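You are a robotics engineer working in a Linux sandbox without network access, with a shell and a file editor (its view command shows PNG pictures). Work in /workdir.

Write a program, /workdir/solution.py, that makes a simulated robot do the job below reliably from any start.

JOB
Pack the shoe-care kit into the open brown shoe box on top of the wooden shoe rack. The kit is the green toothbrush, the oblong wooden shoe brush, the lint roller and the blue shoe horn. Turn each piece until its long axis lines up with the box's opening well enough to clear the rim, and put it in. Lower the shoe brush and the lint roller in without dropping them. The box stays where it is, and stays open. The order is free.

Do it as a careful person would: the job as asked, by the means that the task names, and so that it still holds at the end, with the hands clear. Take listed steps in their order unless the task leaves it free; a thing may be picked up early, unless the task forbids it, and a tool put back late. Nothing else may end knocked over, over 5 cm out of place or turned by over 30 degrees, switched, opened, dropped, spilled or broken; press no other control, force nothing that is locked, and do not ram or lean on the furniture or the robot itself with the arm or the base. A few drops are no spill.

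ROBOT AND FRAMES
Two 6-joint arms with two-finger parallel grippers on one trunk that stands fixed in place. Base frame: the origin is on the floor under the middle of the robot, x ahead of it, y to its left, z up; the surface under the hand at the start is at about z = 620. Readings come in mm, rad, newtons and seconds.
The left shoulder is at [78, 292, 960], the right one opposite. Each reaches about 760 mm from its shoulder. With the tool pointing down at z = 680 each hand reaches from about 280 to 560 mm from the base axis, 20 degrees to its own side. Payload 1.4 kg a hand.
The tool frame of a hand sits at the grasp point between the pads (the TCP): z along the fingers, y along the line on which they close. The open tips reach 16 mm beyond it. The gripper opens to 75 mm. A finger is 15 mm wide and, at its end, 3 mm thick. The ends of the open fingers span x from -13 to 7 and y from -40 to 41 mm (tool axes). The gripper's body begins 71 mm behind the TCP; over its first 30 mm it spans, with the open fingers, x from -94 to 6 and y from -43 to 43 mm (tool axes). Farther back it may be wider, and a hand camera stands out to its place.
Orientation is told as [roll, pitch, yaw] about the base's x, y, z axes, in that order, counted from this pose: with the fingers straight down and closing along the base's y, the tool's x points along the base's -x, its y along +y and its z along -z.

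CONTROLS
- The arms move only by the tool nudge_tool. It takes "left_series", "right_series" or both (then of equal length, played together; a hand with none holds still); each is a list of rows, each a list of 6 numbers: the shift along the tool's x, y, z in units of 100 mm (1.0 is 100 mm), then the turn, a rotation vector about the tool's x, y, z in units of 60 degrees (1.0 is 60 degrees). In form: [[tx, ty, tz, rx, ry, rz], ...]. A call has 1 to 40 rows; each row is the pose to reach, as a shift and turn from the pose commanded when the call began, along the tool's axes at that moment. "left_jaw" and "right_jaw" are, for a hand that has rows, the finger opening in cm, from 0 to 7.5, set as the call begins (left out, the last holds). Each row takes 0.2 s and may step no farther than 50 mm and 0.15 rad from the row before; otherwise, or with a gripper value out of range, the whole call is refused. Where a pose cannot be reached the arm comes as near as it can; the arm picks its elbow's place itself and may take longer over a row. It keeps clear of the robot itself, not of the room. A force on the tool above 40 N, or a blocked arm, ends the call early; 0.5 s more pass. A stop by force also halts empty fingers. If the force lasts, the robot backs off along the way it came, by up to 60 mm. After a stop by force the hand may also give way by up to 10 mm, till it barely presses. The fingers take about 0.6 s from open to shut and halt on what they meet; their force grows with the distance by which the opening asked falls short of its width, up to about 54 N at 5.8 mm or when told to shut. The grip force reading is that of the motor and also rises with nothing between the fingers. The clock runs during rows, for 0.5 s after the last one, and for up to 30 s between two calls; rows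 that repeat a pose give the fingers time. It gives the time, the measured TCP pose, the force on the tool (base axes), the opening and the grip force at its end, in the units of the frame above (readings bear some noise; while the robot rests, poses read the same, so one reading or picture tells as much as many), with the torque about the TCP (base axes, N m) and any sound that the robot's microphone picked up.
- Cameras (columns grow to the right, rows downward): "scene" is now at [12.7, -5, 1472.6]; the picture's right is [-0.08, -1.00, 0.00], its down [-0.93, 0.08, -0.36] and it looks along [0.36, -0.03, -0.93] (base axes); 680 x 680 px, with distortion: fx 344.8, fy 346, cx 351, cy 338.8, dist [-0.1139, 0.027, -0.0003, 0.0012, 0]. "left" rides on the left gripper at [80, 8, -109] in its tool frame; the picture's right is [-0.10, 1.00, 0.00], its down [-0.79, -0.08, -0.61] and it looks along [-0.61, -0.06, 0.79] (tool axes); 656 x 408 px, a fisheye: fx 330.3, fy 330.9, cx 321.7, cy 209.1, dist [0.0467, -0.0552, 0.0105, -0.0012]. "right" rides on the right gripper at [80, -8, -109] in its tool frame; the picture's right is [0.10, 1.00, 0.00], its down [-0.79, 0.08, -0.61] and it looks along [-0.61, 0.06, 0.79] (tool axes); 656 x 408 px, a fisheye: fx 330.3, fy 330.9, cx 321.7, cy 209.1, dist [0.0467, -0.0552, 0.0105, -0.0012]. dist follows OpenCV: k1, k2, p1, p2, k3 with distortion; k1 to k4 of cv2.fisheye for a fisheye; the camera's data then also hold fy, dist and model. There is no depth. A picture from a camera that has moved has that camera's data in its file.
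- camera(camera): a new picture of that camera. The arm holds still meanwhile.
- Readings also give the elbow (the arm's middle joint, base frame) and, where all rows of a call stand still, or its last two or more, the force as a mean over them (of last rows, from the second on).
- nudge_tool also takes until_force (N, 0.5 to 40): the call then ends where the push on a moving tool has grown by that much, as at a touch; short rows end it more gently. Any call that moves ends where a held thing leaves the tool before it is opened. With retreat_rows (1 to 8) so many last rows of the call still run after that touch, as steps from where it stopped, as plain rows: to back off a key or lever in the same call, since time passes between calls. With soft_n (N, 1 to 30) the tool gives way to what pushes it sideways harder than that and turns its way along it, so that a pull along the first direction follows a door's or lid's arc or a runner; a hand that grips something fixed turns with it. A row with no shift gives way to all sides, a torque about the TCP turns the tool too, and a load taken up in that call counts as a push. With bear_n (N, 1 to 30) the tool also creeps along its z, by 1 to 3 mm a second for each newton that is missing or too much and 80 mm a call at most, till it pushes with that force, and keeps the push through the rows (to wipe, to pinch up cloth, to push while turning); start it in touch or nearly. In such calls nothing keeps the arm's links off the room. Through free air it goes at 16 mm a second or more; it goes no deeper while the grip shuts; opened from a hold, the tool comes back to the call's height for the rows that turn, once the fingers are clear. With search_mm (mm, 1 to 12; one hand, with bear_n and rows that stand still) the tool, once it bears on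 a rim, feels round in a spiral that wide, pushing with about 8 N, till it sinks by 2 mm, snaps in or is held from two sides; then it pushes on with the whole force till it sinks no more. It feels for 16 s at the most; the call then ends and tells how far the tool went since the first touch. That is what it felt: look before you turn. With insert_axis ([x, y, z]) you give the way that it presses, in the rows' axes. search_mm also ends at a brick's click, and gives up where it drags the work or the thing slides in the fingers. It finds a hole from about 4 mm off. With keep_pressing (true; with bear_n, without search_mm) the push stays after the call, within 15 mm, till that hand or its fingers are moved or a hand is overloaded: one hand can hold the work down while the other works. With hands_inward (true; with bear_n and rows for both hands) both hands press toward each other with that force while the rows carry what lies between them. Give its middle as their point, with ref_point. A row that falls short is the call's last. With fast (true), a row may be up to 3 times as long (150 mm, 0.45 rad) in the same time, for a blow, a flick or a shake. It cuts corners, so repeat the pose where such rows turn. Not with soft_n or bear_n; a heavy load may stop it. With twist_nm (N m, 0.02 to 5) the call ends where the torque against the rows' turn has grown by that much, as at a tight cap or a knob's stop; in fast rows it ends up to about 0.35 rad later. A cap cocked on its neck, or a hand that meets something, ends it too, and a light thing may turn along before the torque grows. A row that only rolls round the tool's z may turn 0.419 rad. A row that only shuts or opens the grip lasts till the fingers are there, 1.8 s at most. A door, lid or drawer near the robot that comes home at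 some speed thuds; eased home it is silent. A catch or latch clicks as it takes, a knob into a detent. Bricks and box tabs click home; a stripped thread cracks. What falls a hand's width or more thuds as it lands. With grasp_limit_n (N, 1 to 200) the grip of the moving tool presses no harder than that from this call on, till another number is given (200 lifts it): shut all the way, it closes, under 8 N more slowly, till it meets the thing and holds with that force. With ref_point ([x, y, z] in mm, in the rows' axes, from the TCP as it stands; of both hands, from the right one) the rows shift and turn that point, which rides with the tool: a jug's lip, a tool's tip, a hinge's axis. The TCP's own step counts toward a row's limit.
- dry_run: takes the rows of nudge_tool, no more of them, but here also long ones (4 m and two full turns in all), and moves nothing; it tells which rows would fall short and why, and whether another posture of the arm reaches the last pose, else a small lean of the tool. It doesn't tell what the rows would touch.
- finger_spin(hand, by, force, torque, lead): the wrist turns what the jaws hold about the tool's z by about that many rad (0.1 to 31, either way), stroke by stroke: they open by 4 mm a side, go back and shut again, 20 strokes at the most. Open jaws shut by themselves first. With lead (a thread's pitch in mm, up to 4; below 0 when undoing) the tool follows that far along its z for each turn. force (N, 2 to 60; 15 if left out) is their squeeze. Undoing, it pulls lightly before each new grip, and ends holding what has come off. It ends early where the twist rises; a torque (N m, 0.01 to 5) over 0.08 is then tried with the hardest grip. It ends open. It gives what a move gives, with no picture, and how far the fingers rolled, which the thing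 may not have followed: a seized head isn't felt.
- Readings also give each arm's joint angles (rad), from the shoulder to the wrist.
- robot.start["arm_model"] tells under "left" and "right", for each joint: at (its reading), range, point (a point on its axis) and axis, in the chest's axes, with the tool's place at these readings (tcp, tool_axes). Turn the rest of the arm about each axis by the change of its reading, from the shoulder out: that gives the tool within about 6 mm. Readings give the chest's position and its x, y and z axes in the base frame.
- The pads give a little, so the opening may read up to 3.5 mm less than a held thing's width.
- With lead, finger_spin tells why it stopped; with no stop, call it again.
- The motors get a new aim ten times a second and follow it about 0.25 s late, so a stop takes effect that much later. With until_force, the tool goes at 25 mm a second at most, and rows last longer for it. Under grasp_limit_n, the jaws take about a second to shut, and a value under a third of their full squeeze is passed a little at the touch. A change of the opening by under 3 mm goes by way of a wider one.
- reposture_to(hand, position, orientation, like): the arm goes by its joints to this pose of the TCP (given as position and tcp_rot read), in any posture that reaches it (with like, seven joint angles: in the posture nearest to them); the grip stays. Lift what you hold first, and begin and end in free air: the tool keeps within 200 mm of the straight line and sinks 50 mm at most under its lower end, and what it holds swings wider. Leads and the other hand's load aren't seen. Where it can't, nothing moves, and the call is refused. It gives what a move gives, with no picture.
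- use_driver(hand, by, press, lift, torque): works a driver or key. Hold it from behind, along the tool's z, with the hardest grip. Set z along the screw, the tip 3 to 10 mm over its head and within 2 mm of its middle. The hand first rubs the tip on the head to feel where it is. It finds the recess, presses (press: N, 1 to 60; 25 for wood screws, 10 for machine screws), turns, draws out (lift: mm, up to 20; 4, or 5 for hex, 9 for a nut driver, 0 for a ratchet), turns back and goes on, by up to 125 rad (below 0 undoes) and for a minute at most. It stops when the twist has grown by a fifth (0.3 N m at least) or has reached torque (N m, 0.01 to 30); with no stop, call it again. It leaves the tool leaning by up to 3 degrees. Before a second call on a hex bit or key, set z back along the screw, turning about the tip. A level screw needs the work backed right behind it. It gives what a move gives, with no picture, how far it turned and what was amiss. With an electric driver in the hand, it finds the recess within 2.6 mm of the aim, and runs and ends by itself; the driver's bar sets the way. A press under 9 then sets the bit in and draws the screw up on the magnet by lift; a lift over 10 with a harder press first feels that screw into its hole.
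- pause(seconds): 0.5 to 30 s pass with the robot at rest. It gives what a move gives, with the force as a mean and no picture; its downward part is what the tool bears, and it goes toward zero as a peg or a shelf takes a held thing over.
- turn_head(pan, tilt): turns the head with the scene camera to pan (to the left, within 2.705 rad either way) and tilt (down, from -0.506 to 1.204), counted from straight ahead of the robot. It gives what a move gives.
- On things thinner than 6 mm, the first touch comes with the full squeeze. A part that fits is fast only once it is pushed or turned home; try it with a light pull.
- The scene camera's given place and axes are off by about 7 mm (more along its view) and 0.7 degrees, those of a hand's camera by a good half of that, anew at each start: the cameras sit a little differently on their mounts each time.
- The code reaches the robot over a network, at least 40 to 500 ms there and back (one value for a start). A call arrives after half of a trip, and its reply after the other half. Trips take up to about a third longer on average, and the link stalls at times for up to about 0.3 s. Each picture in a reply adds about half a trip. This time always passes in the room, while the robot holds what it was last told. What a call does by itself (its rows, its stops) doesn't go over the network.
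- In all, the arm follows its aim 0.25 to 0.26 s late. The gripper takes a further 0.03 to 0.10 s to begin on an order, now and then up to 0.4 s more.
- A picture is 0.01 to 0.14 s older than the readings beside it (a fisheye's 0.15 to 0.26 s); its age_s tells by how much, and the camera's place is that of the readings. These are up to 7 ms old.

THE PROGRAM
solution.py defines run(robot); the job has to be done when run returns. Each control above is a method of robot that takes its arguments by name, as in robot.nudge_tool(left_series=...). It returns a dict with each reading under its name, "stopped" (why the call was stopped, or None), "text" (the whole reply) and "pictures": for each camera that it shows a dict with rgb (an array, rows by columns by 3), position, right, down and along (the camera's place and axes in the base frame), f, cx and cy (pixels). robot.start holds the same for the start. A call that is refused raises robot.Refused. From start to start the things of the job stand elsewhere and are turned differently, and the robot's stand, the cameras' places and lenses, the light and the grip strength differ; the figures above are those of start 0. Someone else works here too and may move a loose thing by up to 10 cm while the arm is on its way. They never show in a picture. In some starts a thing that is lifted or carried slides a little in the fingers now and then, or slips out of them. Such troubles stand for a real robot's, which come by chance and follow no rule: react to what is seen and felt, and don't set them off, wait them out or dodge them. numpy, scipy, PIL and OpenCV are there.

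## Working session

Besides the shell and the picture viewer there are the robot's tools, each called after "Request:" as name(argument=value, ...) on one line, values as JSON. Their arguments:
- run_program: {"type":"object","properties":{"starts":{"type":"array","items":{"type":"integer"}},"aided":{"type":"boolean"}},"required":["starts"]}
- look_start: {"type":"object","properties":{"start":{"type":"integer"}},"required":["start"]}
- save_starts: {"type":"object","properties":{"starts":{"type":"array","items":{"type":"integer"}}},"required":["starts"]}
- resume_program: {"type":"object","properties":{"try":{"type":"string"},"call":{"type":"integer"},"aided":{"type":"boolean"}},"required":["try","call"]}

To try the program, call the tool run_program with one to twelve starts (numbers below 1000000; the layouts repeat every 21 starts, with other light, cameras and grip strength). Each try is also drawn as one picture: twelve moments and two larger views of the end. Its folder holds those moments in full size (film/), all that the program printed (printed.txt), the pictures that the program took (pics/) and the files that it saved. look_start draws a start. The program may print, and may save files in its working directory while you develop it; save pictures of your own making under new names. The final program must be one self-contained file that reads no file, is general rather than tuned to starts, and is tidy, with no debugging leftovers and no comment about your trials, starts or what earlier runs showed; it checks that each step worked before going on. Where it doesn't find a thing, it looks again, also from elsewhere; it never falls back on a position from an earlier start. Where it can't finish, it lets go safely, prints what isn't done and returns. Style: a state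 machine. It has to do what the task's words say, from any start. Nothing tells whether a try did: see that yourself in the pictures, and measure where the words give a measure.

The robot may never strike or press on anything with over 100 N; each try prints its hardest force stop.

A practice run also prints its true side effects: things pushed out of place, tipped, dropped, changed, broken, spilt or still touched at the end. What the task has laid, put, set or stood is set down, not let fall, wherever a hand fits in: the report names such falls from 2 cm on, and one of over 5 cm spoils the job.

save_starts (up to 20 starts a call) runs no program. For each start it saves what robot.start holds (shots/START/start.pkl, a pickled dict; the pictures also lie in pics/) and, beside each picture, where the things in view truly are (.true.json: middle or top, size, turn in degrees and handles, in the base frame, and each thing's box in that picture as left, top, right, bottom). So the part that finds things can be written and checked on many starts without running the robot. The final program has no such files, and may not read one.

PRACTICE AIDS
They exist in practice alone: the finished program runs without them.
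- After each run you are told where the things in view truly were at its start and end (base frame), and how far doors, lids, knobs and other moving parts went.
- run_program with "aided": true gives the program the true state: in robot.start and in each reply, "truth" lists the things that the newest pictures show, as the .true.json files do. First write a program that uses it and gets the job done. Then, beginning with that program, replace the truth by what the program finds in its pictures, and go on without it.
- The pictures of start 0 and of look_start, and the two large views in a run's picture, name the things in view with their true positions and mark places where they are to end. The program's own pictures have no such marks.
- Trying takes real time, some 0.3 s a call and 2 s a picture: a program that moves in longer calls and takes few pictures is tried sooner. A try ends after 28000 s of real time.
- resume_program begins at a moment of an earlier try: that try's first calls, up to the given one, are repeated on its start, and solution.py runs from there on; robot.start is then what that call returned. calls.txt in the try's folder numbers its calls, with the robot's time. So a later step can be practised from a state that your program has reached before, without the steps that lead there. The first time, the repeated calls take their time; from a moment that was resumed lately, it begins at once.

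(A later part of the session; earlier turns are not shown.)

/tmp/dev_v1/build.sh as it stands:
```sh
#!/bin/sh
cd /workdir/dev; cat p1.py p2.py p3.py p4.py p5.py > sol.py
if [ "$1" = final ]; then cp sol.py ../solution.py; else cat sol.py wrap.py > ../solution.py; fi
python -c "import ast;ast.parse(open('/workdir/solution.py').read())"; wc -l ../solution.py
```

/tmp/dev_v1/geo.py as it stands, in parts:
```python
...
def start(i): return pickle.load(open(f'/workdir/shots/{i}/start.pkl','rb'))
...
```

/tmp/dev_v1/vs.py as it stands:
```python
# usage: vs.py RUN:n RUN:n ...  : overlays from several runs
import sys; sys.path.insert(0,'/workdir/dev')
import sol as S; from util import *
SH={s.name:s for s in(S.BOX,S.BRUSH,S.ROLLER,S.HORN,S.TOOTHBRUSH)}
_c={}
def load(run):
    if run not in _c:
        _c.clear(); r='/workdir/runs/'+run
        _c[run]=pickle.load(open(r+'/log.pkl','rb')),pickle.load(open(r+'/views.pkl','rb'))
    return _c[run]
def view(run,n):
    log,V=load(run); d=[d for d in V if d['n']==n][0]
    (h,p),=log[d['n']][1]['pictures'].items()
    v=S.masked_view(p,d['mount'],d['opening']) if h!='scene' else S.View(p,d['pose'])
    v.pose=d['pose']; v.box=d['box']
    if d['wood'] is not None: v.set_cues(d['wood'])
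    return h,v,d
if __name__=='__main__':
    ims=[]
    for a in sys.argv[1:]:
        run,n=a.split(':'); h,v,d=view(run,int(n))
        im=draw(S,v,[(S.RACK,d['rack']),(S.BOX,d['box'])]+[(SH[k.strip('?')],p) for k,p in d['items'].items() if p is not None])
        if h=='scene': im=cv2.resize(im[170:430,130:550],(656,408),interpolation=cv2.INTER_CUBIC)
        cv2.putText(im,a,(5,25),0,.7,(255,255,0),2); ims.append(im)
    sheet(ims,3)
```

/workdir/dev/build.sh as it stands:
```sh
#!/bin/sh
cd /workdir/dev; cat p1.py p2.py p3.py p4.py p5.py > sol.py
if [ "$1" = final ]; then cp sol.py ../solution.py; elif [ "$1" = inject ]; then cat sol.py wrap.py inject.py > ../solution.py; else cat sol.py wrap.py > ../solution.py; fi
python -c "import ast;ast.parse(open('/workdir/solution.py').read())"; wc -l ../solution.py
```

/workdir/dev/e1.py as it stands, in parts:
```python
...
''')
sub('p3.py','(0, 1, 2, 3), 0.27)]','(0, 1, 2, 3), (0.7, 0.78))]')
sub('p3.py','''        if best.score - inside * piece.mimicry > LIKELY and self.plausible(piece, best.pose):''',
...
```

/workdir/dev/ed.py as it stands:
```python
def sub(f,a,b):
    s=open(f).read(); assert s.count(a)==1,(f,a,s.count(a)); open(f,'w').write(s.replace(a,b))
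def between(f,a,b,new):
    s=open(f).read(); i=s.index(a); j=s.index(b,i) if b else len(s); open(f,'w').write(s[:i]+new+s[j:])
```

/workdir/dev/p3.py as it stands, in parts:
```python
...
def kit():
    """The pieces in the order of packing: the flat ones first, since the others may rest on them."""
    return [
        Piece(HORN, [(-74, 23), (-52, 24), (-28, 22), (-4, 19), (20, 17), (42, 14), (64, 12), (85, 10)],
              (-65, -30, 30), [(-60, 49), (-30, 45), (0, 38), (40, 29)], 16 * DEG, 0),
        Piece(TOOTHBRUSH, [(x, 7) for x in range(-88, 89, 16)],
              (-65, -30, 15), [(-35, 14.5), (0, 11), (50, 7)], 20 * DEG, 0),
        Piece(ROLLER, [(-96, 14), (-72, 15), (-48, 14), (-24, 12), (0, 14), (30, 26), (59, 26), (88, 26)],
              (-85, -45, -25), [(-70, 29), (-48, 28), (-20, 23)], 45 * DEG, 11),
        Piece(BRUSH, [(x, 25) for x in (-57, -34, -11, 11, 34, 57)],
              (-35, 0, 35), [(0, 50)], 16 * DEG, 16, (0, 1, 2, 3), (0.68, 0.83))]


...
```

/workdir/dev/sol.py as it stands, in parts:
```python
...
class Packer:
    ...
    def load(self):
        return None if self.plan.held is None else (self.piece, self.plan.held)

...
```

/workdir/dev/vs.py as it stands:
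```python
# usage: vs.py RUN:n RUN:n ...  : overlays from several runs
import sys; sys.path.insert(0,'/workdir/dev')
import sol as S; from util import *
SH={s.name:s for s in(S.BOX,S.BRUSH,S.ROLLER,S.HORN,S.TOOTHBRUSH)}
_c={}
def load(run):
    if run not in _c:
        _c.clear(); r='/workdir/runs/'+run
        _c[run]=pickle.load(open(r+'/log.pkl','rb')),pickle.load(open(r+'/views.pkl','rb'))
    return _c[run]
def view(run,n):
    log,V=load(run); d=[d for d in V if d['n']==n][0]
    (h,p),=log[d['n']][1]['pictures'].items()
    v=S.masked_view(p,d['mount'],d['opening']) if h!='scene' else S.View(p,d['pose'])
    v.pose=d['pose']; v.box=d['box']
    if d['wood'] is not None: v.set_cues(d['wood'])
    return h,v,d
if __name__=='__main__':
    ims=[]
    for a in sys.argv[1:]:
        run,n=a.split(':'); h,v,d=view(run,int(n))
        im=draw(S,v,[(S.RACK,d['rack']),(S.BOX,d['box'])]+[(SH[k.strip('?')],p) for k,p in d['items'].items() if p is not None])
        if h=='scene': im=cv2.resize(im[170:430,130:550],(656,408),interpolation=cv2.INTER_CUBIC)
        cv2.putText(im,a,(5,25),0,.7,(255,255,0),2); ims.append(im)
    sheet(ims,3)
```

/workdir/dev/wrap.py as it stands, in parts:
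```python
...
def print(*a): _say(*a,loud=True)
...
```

```bash
cd /workdir/dev && python - <<'EOF'
from ed import *
sub('p3.py','(0, 1, 2, 3), (0.7, 0.78))]','(0, 1, 2, 3), (0.68, 0.83))]')
EOF
./build.sh && grep -n "mimicry" p?.py wrap.py; sed -n '/def held_pose/,$p' p3.py; python -c "
import pickle;s=pickle.load(open('/workdir/shots/0/start.pkl','rb'));print(s.get('stopped','nokey'))"
```

```text
1713 ../solution.py
    def held_pose(self, view, piece, tool, held):
        """The pose in the tool frame at which the picture shows the held piece; None if it doesn't."""
        if not view.cues:
            return None
        view.cues["block"] = view.cues["brown"]         # the hand's shadow may make it very dark

        def fitted(slide, droop):
            guess = tool @ pose_of([slide, 0, 0], [0, droop, 0]) @ held
            twists = play([10, 1.5, 2.5], [0, 7 * DEG, 1.5 * DEG], tool[:3, :3])
            twists[:3] += np.cross(twists[3:].T, guess[:3, 3] - tool[:3, 3]).T      # turns about the pads
            (pose,), _, _ = fit(view, [(piece.shape, guess, twists)], wide=True)
            score, shown = support(view, piece.shape, pose)
            slip = twist_between(np.eye(4), np.linalg.inv(held @ np.linalg.inv(pose) @ tool))
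            return Sighting(pose, score - np.abs(slip) @ [0.002, 0, 0.006, 0, 0.2, 0], shown)

        best = Sighting()
        for slips in ([(0, 0), (-20, 0), (20, 0), (0, -0.3), (0, 0.3), (-40, 0), (40, 0)],
                      itertools.product((-25, 0, 25), (-1.2, -0.9, -0.6, 0.6, 0.9, 1.2))):
            best = max([best] + [fitted(*slip) for slip in slips], key=lambda seen: seen.score)
            if best.score > CERTAIN:
                break
        return np.linalg.inv(tool) @ best.pose if best.score > 0.35 else None
None
```

Request:
run_program(starts=[100,1001,5002,20003,77704,123405,250006,400007,555508,700009,850010,999911], aided=true)

```text
start 100: the program ran to its end; ended at 322 s after 201 calls; force stops 0; side effects: none; picture: runs/014_start100/film.png
truly, at the start (base frame, mm): shoe brush middle [410.0, 308.0, 641.0], turned -90.0 degrees; shoe box middle [430.0, 70.0, 678.0], turned -90.0 degrees; lint roller middle [524.0, 359.0, 646.0], turned -115.0 degrees; shoe horn middle [389.0, -196.0, 628.0], turned 159.0 degrees; toothbrush middle [523.0, -238.0, 628.0], turned -118.0 degrees
truly, at the end (base frame, mm): shoe brush middle [418.0, 10.0, 657.0], turned -58.0 degrees; shoe box middle [428.0, 70.0, 678.0], turned -90.0 degrees; lint roller middle [445.0, 60.0, 650.0], turned 117.0 degrees; shoe horn middle [470.0, 95.0, 632.0], turned -167.0 degrees; toothbrush middle [382.0, 98.0, 633.0], turned -79.0 degrees; bunch of keys middle [342.0, 790.0, 803.0], turned -60.0 degrees
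The kit is packed.
surv choo | horn OK |brush OK |oller OK |brush OK insp calls 201 t 321.1 real 434

start 1001: the program ran to its end; ended at 291 s after 205 calls; force stops 0; side effects: none; picture: runs/014_start1001/film.png
truly, at the start (base frame, mm): shoe brush middle [351.0, 198.0, 641.0], turned -112.0 degrees; shoe box middle [435.0, -14.0, 678.0], turned -6.0 degrees; lint roller middle [501.0, 236.0, 646.0], turned -80.0 degrees; shoe horn middle [359.0, -273.0, 628.0], turned -17.0 degrees; toothbrush middle [516.0, -229.0, 628.0], turned 60.0 degrees
truly, at the end (base frame, mm): shoe brush middle [391.0, 24.0, 652.0], turned 172.0 degrees; shoe box middle [434.0, -8.0, 678.0], turned -6.0 degrees; lint roller middle [452.0, -47.0, 655.0], turned -13.0 degrees; shoe horn middle [404.0, -43.0, 635.0], turned 99.0 degrees; toothbrush middle [480.0, 26.0, 632.0], turned 12.0 degrees; bunch of keys middle [342.0, 740.0, 803.0], turned -60.0 degrees
The kit is packed.
surv choo | horn OK |brush OK |oller OK |brush OK insp calls 205 t 290.6 real 454

start 5002: the program ran to its end; ended at 270 s after 203 calls; force stops 0; side effects: none; picture: runs/014_start5002/film.png
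truly, at the start (base frame, mm): shoe brush middle [336.0, 311.0, 641.0], turned -61.0 degrees; shoe box middle [415.0, 28.0, 678.0], turned 166.0 degrees; lint roller middle [516.0, 322.0, 646.0], turned -129.0 degrees; shoe horn middle [339.0, -212.0, 628.0], turned -6.0 degrees; toothbrush middle [483.0, -222.0, 628.0], turned 14.0 degrees
truly, at the end (base frame, mm): shoe brush middle [391.0, 52.0, 648.0], turned -10.0 degrees; shoe box middle [415.0, 28.0, 678.0], turned 166.0 degrees; lint roller middle [430.0, -38.0, 650.0], turned 168.0 degrees; shoe horn middle [382.0, 19.0, 636.0], turned 86.0 degrees; toothbrush middle [463.0, 67.0, 632.0], turned -14.0 degrees; bunch of keys middle [342.0, 740.0, 803.0], turned -60.0 degrees
The kit is packed.
surv choo | horn OK |brush OK |oller OK |brush OK insp calls 203 t 269.5 real 444

start 20003: the program ran to its end; ended at 260 s after 202 calls; force stops 0; side effects: none; picture: runs/014_start20003/film.png
truly, at the start (base frame, mm): shoe brush middle [401.0, 323.0, 641.0], turned 105.0 degrees; shoe box middle [467.0, 33.0, 678.0], turned 173.0 degrees; lint roller middle [513.0, 305.0, 646.0], turned -90.0 degrees; shoe horn middle [353.0, -247.0, 628.0], turned -4.0 degrees; toothbrush middle [516.0, -177.0, 628.0], turned 180.0 degrees
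truly, at the end (base frame, mm): shoe brush middle [474.0, 48.0, 648.0], turned 156.0 degrees; shoe box middle [467.0, 31.0, 678.0], turned 173.0 degrees; lint roller middle [449.0, -32.0, 650.0], turned 173.0 degrees; shoe horn middle [438.0, 31.0, 635.0], turned 61.0 degrees; toothbrush middle [487.0, 87.0, 632.0], turned 165.0 degrees; bunch of keys middle [392.0, 740.0, 803.0], turned -60.0 degrees
The kit is packed.
surv choo | horn OK |brush OK |oller OK sear choo |brush OK insp calls 202 t 259.8 real 423

start 77704: the program ran to its end; ended at 250 s after 201 calls; force stops 0; side effects: none; picture: runs/014_start77704/film.png
truly, at the start (base frame, mm): shoe brush middle [336.0, 311.0, 641.0], turned -61.0 degrees; shoe box middle [415.0, 28.0, 678.0], turned 166.0 degrees; lint roller middle [516.0, 322.0, 646.0], turned -129.0 degrees; shoe horn middle [339.0, -212.0, 628.0], turned -6.0 degrees; toothbrush middle [483.0, -222.0, 628.0], turned 14.0 degrees
truly, at the end (base frame, mm): shoe brush middle [391.0, 7.0, 652.0], turned -16.0 degrees; shoe box middle [415.0, 29.0, 678.0], turned 166.0 degrees; lint roller middle [424.0, 55.0, 655.0], turned 149.0 degrees; shoe horn middle [404.0, 66.0, 632.0], turned 59.0 degrees; toothbrush middle [439.0, -22.0, 632.0], turned -15.0 degrees; bunch of keys middle [342.0, 740.0, 803.0], turned -60.0 degrees
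The kit is packed.
surv choo | horn OK |brush OK |oller OK |brush OK insp calls 201 t 249.7 real 379

start 123405: the program ran to its end; ended at 490 s after 252 calls; force stops 0; side effects: none; picture: runs/014_start123405/film.png
truly, at the start (base frame, mm): shoe brush middle [340.0, 278.0, 641.0], turned 27.0 degrees; shoe box middle [421.0, 23.0, 678.0], turned -174.0 degrees; lint roller middle [463.0, 305.0, 646.0], turned -90.0 degrees; shoe horn middle [311.0, -278.0, 628.0], turned -2.0 degrees; toothbrush middle [446.0, -297.0, 628.0], turned 79.0 degrees
truly, at the end (base frame, mm): shoe brush middle [385.0, -41.0, 651.0], turned 2.0 degrees; shoe box middle [421.0, 23.0, 678.0], turned -174.0 degrees; lint roller middle [450.0, 33.0, 650.0], turned -7.0 degrees; shoe horn middle [431.0, 62.0, 632.0], turned -78.0 degrees; toothbrush middle [461.0, -20.0, 632.0], turned 4.0 degrees; bunch of keys middle [342.0, 740.0, 803.0], turned -60.0 degrees
The shoe brush isn't to be found.
Not packed: shoe brush.
surv choo | horn OK |brush OK |oller OK |brush OK sear choo |brush choo sear choo insp calls 252 t 489.6 real 671

start 250006: the program ran to its end; ended at 282 s after 220 calls; force stops 0; side effects: none; picture: runs/014_start250006/film.png
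truly, at the start (base frame, mm): shoe brush middle [336.0, 303.0, 641.0], turned -99.0 degrees; shoe box middle [396.0, 19.0, 678.0], turned -169.0 degrees; lint roller middle [495.0, 317.0, 646.0], turned -99.0 degrees; shoe horn middle [404.0, -264.0, 628.0], turned -180.0 degrees; toothbrush middle [310.0, -254.0, 628.0], turned 54.0 degrees
truly, at the end (base frame, mm): shoe brush middle [356.0, -6.0, 651.0], turned -169.0 degrees; shoe box middle [394.0, 17.0, 678.0], turned -169.0 degrees; lint roller middle [417.0, 87.0, 650.0], turned 6.0 degrees; shoe horn middle [362.0, 38.0, 635.0], turned 85.0 degrees; toothbrush middle [422.0, -22.0, 632.0], turned 12.0 degrees; bunch of keys middle [342.0, 740.0, 803.0], turned -60.0 degrees
The kit is packed.
surv choo | horn OK |brush OK |oller OK sear choo |brush desc back choo |brush OK insp calls 220 t 281.7 real 477

start 400007: the program ran to its end; ended at 305 s after 198 calls; force stops 0; side effects: none; picture: runs/014_start400007/film.png
truly, at the start (base frame, mm): shoe brush middle [376.0, 314.0, 641.0], turned 123.0 degrees; shoe box middle [430.0, 20.0, 678.0], turned -90.0 degrees; lint roller middle [504.0, 318.0, 646.0], turned 91.0 degrees; shoe horn middle [395.0, -233.0, 628.0], turned 180.0 degrees; toothbrush middle [491.0, -279.0, 628.0], turned -60.0 degrees
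truly, at the end (base frame, mm): shoe brush middle [447.0, 44.0, 651.0], turned 95.0 degrees; shoe box middle [430.0, 20.0, 678.0], turned -90.0 degrees; lint roller middle [363.0, -4.0, 649.0], turned 90.0 degrees; shoe horn middle [407.0, 7.0, 637.0], turned -164.0 degrees; toothbrush middle [471.0, 44.0, 632.0], turned 87.0 degrees; bunch of keys middle [342.0, 740.0, 803.0], turned -60.0 degrees
The kit is packed.
surv choo | horn OK |brush OK |oller OK |brush OK insp calls 198 t 304.0 real 480

start 555508: the program ran to its end; ended at 271 s after 215 calls; force stops 0; side effects: none; picture: runs/014_start555508/film.png
truly, at the start (base frame, mm): shoe brush middle [410.0, 308.0, 641.0], turned -90.0 degrees; shoe box middle [430.0, 70.0, 678.0], turned -90.0 degrees; lint roller middle [524.0, 359.0, 646.0], turned -115.0 degrees; shoe horn middle [389.0, -196.0, 628.0], turned 159.0 degrees; toothbrush middle [523.0, -238.0, 628.0], turned -118.0 degrees
truly, at the end (base frame, mm): shoe brush middle [397.0, -3.0, 659.0], turned -64.0 degrees; shoe box middle [428.0, 70.0, 678.0], turned -90.0 degrees; lint roller middle [444.0, 48.0, 650.0], turned 113.0 degrees; shoe horn middle [468.0, 78.0, 634.0], turned -167.0 degrees; toothbrush middle [380.0, 102.0, 633.0], turned -79.0 degrees; bunch of keys middle [342.0, 790.0, 803.0], turned -60.0 degrees
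The kit is packed.
surv choo | horn desc back choo | horn OK |brush OK |oller OK |brush OK sear choo insp calls 215 t 271.0 real 399

start 700009: the program ran to its end; ended at 305 s after 198 calls; force stops 0; side effects: none; picture: runs/014_start700009/film.png
truly, at the start (base frame, mm): shoe brush middle [410.0, 308.0, 641.0], turned -90.0 degrees; shoe box middle [430.0, 69.0, 678.0], turned -90.0 degrees; lint roller middle [524.0, 359.0, 646.0], turned -115.0 degrees; shoe horn middle [389.0, -196.0, 628.0], turned 159.0 degrees; toothbrush middle [523.0, -238.0, 628.0], turned -118.0 degrees
truly, at the end (base frame, mm): shoe brush middle [418.0, 12.0, 655.0], turned -67.0 degrees; shoe box middle [428.0, 70.0, 678.0], turned -90.0 degrees; lint roller middle [449.0, 64.0, 650.0], turned 108.0 degrees; shoe horn middle [482.0, 96.0, 632.0], turned -173.0 degrees; toothbrush middle [382.0, 102.0, 632.0], turned -86.0 degrees
The kit is packed.
surv choo | horn OK |brush OK |oller OK |brush OK insp calls 198 t 304.4 real 480

start 850010: the program ran to its end; ended at 252 s after 199 calls; force stops 0; side effects: none; picture: runs/014_start850010/film.png
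truly, at the start (base frame, mm): shoe brush middle [351.0, 198.0, 641.0], turned -112.0 degrees; shoe box middle [435.0, -14.0, 678.0], turned -6.0 degrees; lint roller middle [501.0, 236.0, 646.0], turned -80.0 degrees; shoe horn middle [359.0, -273.0, 628.0], turned -17.0 degrees; toothbrush middle [516.0, -229.0, 628.0], turned 60.0 degrees
truly, at the end (base frame, mm): shoe brush middle [388.0, -6.0, 652.0], turned 178.0 degrees; shoe box middle [435.0, -18.0, 678.0], turned -6.0 degrees; lint roller middle [419.0, -63.0, 650.0], turned -179.0 degrees; shoe horn middle [459.0, 10.0, 633.0], turned -93.0 degrees; toothbrush middle [472.0, -56.0, 633.0], turned -25.0 degrees; bunch of keys middle [342.0, 740.0, 803.0], turned -60.0 degrees
The kit is packed.
surv choo | horn OK |brush OK |oller OK |brush OK insp calls 199 t 252.2 real 427

start 999911: the program ran to its end; ended at 259 s after 199 calls; force stops 0; side effects: none; picture: runs/014_start999911/film.png
truly, at the start (base frame, mm): shoe brush middle [349.0, 266.0, 641.0], turned 134.0 degrees; shoe box middle [411.0, -48.0, 678.0], turned -25.0 degrees; lint roller middle [463.0, 255.0, 646.0], turned -90.0 degrees; shoe horn middle [372.0, -317.0, 628.0], turned 170.0 degrees; toothbrush middle [481.0, -329.0, 628.0], turned 70.0 degrees
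truly, at the end (base frame, mm): shoe brush middle [460.0, -57.0, 651.0], turned 141.0 degrees; shoe box middle [412.0, -49.0, 678.0], turned -25.0 degrees; lint roller middle [391.0, -75.0, 655.0], turned 138.0 degrees; shoe horn middle [405.0, -84.0, 632.0], turned -132.0 degrees; toothbrush middle [421.0, -4.0, 632.0], turned 143.0 degrees; bunch of keys middle [342.0, 690.0, 803.0], turned -60.0 degrees; right low cupboard door middle [181.0, 712.0, 640.0], turned to 0.0 degrees (shut 0.0, open 108.0)
truly, parts that move: right low cupboard door turns from 0 (shut) to 108 (open) degrees: 0 at the start, 0 to 0 on the way, 0 at the end
The kit is packed.
surv choo | horn OK |brush OK |oller OK |brush OK insp calls 199 t 258.7 real 436
```

```bash
cd /workdir && grep -v "learn\|jaw" runs/014_start123405/trace.txt | cut -c1-170 | awk -F'[][ ]' '$2>=180' | grep -v "  move\|  view" | head -70; grep -h "track shoe brush" runs/014*/trace.txt | awk '{print $6,$(NF-8),$0}' | grep -v " 641\]" | cut -c1-150 | head -20
```

```text
[183 t241]   feel [375 -10 706 -16   0   7] ok err [ 3.1 -3.3  5.6] w 49.1
[184 t241]   held shoe brush  change [ 0.6 -0.4 -1. ] [ 0.  -0.2  0.2] 0.85/0.37 [376 -14 704   7] truth [380.0, -26.0, 701.0] 7.0 tilt 20
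[188 t246]   feel [376 -10 676 -15  -1   8] ok err [ 0.3 -1.3 -0.9] w 49.1
[192 t250]   feel [376 -10 634 -15  -1   8] TOUCH err [ 4.  -2.7 31.6] w 49.1
[192 t250]   touch [376 -10 654 -15  -1   8] height 11.6 err [ 4.  -2.7 11.6] press 8.8 w 49.1
[192 t250] RELEASE shoe brush l lane 0 strain 0.55 grip [-6.  3.  1. 11.] spot [-51. -40.   2. -15.  -0.]
[196 t256] CONFIRM 
[198 t257]   track shoe brush False [379 -15 646   8] 0.44/0.78 truth [385.0, -41.0, 651.0] 2.0 tilt 17
[198 t257]   search shoe brush inside [ 395  -30  646 -177] 0.65/0.90 truth [385.0, -41.0, 651.0] 2.0 tilt 17
[198 t257] CHOOSE 
[198 t257] SEARCH 
[201 t264]   head rack [432  32 620   0] 0.81 box [423  35 620   7] 0.74 truth [421.0, 23.0, 678.0] -174.0 tilt 0
[201 t264]   search shoe brush  [493 -98 641   8] 0.45/1.00 truth [385.0, -41.0, 651.0] 2.0 tilt 17
[201 t264]   search shoe brush inside [ 398  -34  652 -178] 0.74/1.00 truth [385.0, -41.0, 651.0] 2.0 tilt 17
[203 t273]   search shoe brush  [ 274 -222  641  107] 0.51/1.00 truth [385.0, -41.0, 651.0] 2.0 tilt 17
[203 t273]   search shoe brush inside [394 -39 651 179] 0.74/0.95 truth [385.0, -41.0, 651.0] 2.0 tilt 17
[205 t282]   search shoe brush  [280 223 645  91] 0.40/1.00 truth [385.0, -41.0, 651.0] 2.0 tilt 17
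[205 t282]   search shoe brush inside [422 -33 646   6] 0.56/1.00 truth [385.0, -41.0, 651.0] 2.0 tilt 17
[207 t293]   search shoe brush  [427 171 641  11] 0.33/0.96 truth [385.0, -41.0, 651.0] 2.0 tilt 17
[207 t293]   search shoe brush inside [394 -39 651 180] 0.70/0.84 truth [385.0, -41.0, 651.0] 2.0 tilt 17
[209 t301]   search shoe brush  [ 543 -200  641   91] 0.27/0.87 truth [385.0, -41.0, 651.0] 2.0 tilt 17
[209 t301]   search shoe brush inside [ 392  -37  653 -177] 0.70/0.73 truth [385.0, -41.0, 651.0] 2.0 tilt 17
[211 t311]   search shoe brush  [ 549 -215  641   90] 0.25/0.75 truth [385.0, -41.0, 651.0] 2.0 tilt 17
[211 t311]   search shoe brush inside [ 386  -41  653 -177] 0.69/0.97 truth [385.0, -41.0, 651.0] 2.0 tilt 17
[214 t323]   search shoe brush  [ 382 -111  641   -1] 0.44/1.00 truth [385.0, -41.0, 651.0] 2.0 tilt 17
[214 t323]   search shoe brush inside [397  -7 646   3] 0.68/0.72 truth [385.0, -41.0, 651.0] 2.0 tilt 17
[216 t332]   search shoe brush  [ 412 -112  641    7] 0.36/0.94 truth [385.0, -41.0, 651.0] 2.0 tilt 17
[216 t332]   search shoe brush inside [483 103 650 176] 0.59/1.00 truth [385.0, -41.0, 651.0] 2.0 tilt 17
[218 t342]   search shoe brush  [ 457 -141  641   80] 0.40/0.94 truth [385.0, -41.0, 651.0] 2.0 tilt 17
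[218 t342]   search shoe brush inside [383 -11 653   2] 0.69/0.84 truth [385.0, -41.0, 651.0] 2.0 tilt 17
[220 t351]   search shoe brush  [ 541 -157  641   93] 0.45/0.83 truth [385.0, -41.0, 651.0] 2.0 tilt 17
[220 t351]   search shoe brush inside [478 -11 648  -3] 0.66/1.00 truth [385.0, -41.0, 651.0] 2.0 tilt 17
[222 t361]   search shoe brush  [542 -76 641   7] 0.32/0.54 truth [385.0, -41.0, 651.0] 2.0 tilt 17
[222 t361]   search shoe brush inside [463 -18 658  -6] 0.62/0.88 truth [385.0, -41.0, 651.0] 2.0 tilt 17
[222 t361] CHOOSE 
[222 t361] APPROACH shoe brush r lane 0 strain 0.47 grip [14.  0.  1. 10.] spot [-45. -37.  -0. -13.  -2.]
[225 t375]   track shoe brush False [ 274 -222  641  107] 0.13/1.00 truth [385.0, -41.0, 651.0] 2.0 tilt 17
[225 t375]   search shoe brush  [ 527 -126  641   92] 0.39/0.86 truth [385.0, -41.0, 651.0] 2.0 tilt 17
[225 t375] CHOOSE 
[225 t375] SEARCH 
[228 t384]   head rack [432  32 620   0] 0.81 box [423  35 620   7] 0.74 truth [421.0, 23.0, 678.0] -174.0 tilt 0
[228 t384]   search shoe brush  [494 -98 641   7] 0.44/1.00 truth [385.0, -41.0, 651.0] 2.0 tilt 17
[228 t384]   search shoe brush inside [ 396  -33  652 -178] 0.74/1.00 truth [385.0, -41.0, 651.0] 2.0 tilt 17
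[230 t393]   search shoe brush  [ 541 -139  641   91] 0.39/0.94 truth [385.0, -41.0, 651.0] 2.0 tilt 17
[230 t393]   search shoe brush inside [391  -9 649   2] 0.69/0.73 truth [385.0, -41.0, 651.0] 2.0 tilt 17
[232 t401]   search shoe brush  [ 424 -110  641    6] 0.36/0.96 truth [385.0, -41.0, 651.0] 2.0 tilt 17
[232 t401]   search shoe brush inside [471 103 650 179] 0.62/1.00 truth [385.0, -41.0, 651.0] 2.0 tilt 17
[234 t411]   search shoe brush  [ 380 -106  641   -4] 0.38/0.93 truth [385.0, -41.0, 651.0] 2.0 tilt 17
[234 t411]   search shoe brush inside [483 105 649 171] 0.59/0.94 truth [385.0, -41.0, 651.0] 2.0 tilt 17
[236 t419]   search shoe brush  [ 542 -191  641   91] 0.23/1.00 truth [385.0, -41.0, 651.0] 2.0 tilt 17
[236 t419]   search shoe brush inside [493 -12 652  -5] 0.61/1.00 truth [385.0, -41.0, 651.0] 2.0 tilt 17
[238 t429]   search shoe brush  [487 334 641   0] 0.12/1.00 truth [385.0, -41.0, 651.0] 2.0 tilt 17
[238 t429]   search shoe brush inside [465 -18 655  -6] 0.63/0.90 truth [385.0, -41.0, 651.0] 2.0 tilt 17
[241 t441]   search shoe brush  [ 270 -153  645  -99] 0.49/0.69 truth [385.0, -41.0, 651.0] 2.0 tilt 17
[241 t441]   search shoe brush inside [391 -42 656   6] 0.67/1.00 truth [385.0, -41.0, 651.0] 2.0 tilt 17
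[243 t450]   search shoe brush  [280 223 645  91] 0.35/0.99 truth [385.0, -41.0, 651.0] 2.0 tilt 17
[243 t450]   search shoe brush inside [418 -36 645  11] 0.62/1.00 truth [385.0, -41.0, 651.0] 2.0 tilt 17
[245 t461]   search shoe brush  [540 253 641  91] 0.15/0.91 truth [385.0, -41.0, 651.0] 2.0 tilt 17
[245 t461]   search shoe brush inside [391 -42 651   3] 0.83/0.81 truth [385.0, -41.0, 651.0] 2.0 tilt 17
[247 t470]   search shoe brush  [ 541 -201  641   91] 0.30/0.86 truth [385.0, -41.0, 651.0] 2.0 tilt 17
[247 t470]   search shoe brush inside [460 -33 646   4] 0.63/1.00 truth [385.0, -41.0, 651.0] 2.0 tilt 17
[249 t478]   search shoe brush  [ 434 -341  641  103] 0.20/0.97 truth [385.0, -41.0, 651.0] 2.0 tilt 17
[249 t478]   search shoe brush inside [ 387  -34  656 -178] 0.71/0.98 truth [385.0, -41.0, 651.0] 2.0 tilt 17
[249 t478] The shoe brush isn't to be found.
[249 t478] CHOOSE 
[249 t478] INSPECT 
[252 t490]   head rack [432  32 620   0] 0.82 box [423  35 620   7] 0.74 truth [421.0, 23.0, 678.0] -174.0 tilt 0
[252 t490]   search shoe horn  [ 299 -344  628  -90] 0.06/1.00 truth [431.0, 62.0, 632.0] 12.0 tilt 0
[252 t490]   search toothbrush  [ 298 -347  628   90] 0.11/1.00 truth [461.0, -20.0, 632.0] 4.0 tilt 13
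[252 t490]   search lint roller  [ 277 -320  646 -113] 0.23/1.00 truth [450.0, 33.0, 650.0] -7.0 tilt 108
True 89] [7 t14]   track shoe brush True [412 317 641  89] 0.79/1.00 truth [410.0, 308.0, 641.0] -90.0 tilt 0
True 89] [158 t257]   track shoe brush True [412 321 641  89] 0.80/0.90 truth [410.0, 308.0, 641.0] -90.0 tilt 0
True 90] [166 t268]   track shoe brush True [412 320 641  90] 0.73/1.00 truth [410.0, 308.0, 641.0] -90.0 tilt 0
True 87] [173 t276]   track shoe brush True [409 319 641  87] 0.63/0.87 truth [410.0, 308.0, 641.0] -90.0 tilt 0
True 122] [198 t316]   track shoe brush True [419  22 657 122] 0.92/1.00 truth [418.0, 10.0, 657.0] -58.0 tilt 17
True 68] [7 t13]   track shoe brush True [374 193 641  68] 0.78/1.00 truth [351.0, 198.0, 641.0] -112.0 tilt 0
True 67] [160 t231]   track shoe brush True [372 195 641  67] 0.78/0.84 truth [351.0, 198.0, 641.0] -112.0 tilt 0
True 68] [168 t240]   track shoe brush True [372 195 641  68] 0.85/0.81 truth [351.0, 198.0, 641.0] -112.0 tilt 0
True 68] [174 t247]   track shoe brush True [371 194 641  68] 0.76/0.82 truth [351.0, 198.0, 641.0] -112.0 tilt 0
True -8] [202 t285]   track shoe brush True [417  19 655  -8] 0.92/0.78 truth [391.0, 24.0, 652.0] 172.0 tilt 7
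True 27] [7 t12]   track shoe brush True [339 289 641  27] 0.74/1.00 truth [340.0, 278.0, 641.0] 27.0 tilt 0
True 27] [157 t208]   track shoe brush True [340 290 641  27] 0.76/0.82 truth [340.0, 278.0, 641.0] 27.0 tilt 0
True 27] [165 t217]   track shoe brush True [338 290 641  27] 0.79/0.90 truth [340.0, 278.0, 641.0] 27.0 tilt 0
True 27] [171 t223]   track shoe brush True [336 289 641  27] 0.75/0.77 truth [340.0, 278.0, 641.0] 27.0 tilt 0
False 8] [198 t257]   track shoe brush False [379 -15 646   8] 0.44/0.78 truth [385.0, -41.0, 651.0] 2.0 tilt 17
False 107] [225 t375]   track shoe brush False [ 274 -222  641  107] 0.13/1.00 truth [385.0, -41.0, 651.0] 2.0 tilt 17
True 105] [7 t12]   track shoe brush True [397 329 641 105] 0.77/1.00 truth [401.0, 323.0, 641.0] 105.0 tilt 0
True 105] [158 t209]   track shoe brush True [398 329 641 105] 0.79/0.81 truth [401.0, 323.0, 641.0] 105.0 tilt 0
True 105] [166 t217]   track shoe brush True [396 330 641 105] 0.82/0.91 truth [401.0, 323.0, 641.0] 105.0 tilt 0
True 106] [172 t222]   track shoe brush True [396 331 641 106] 0.78/0.80 truth [401.0, 323.0, 641.0] 105.0 tilt 0
```

View /workdir/runs/014_start123405/film.png

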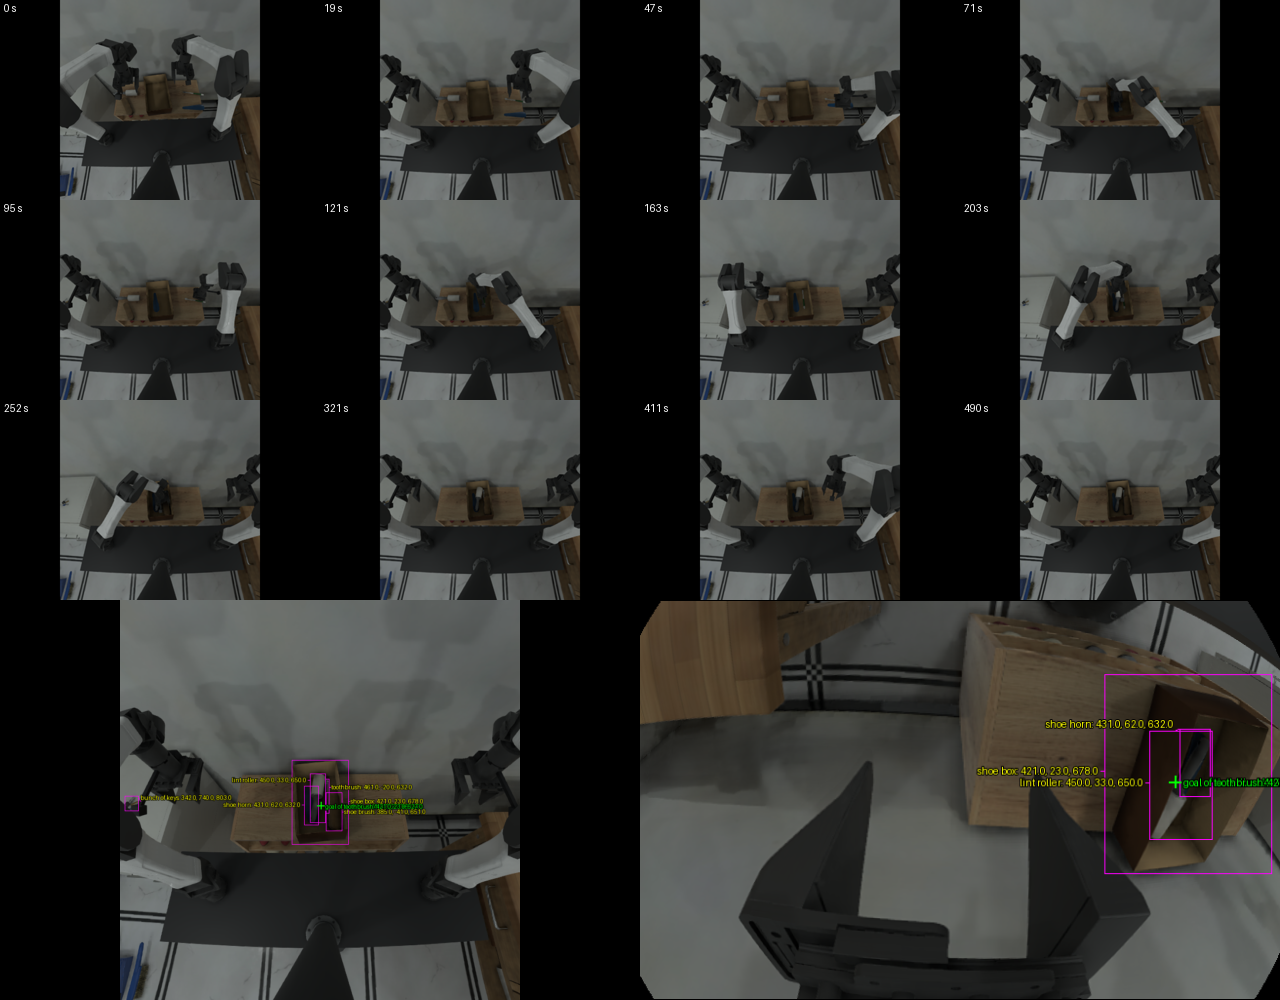

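```bash
cd /workdir/dev && python vs.py 014_start123405:198 014_start123405:201 014_start123405:209 014_start123405:211 014_start123405:225 014_start555508:$(grep -A4 CONFIRM ../runs/014_start555508/trace.txt | grep "track shoe brush" | sed 's/^\[\([0-9]*\).*/\1/') && python -c "
import cv2,numpy as np
a=cv2.imread('/tmp/a.png'); cv2.imwrite('/tmp/a.png',(255*(a/255.)**0.55).astype(np.uint8))"; grep -A12 CONFIRM ../runs/014_start555508/trace.txt | grep "shoe brush" | cut -c1-170
```

```text
[168 t209] APPROACH shoe brush l lane 0 strain 0.45 grip [ 17.  -4. -17.  13.] spot [-58.  26.  27. -11.   5.]
[171 t215]   track shoe brush True [425 321 641  89] 0.80/0.78 truth [410.0, 308.0, 641.0] -90.0 tilt 0
[171 t215] DESCEND shoe brush l lane 0 strain 0.53 grip [ 18.  -3. -15.  13.] spot [-60.  26.  27.  -9.   5.]
[210 t258]   track shoe brush False [418  17 646 114] 0.50/0.81 truth [397.0, -3.0, 659.0] -64.0 tilt 14
[210 t258]   search shoe brush inside [412  -3 656 115] 0.79/0.88 truth [397.0, -3.0, 659.0] -64.0 tilt 14
[213 t264]   search shoe brush  [300 -14 641  89] 0.42/1.00 truth [397.0, -3.0, 659.0] -64.0 tilt 14
[213 t264]   search shoe brush inside [417   8 647 113] 0.89/0.73 truth [397.0, -3.0, 659.0] -64.0 tilt 14
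```

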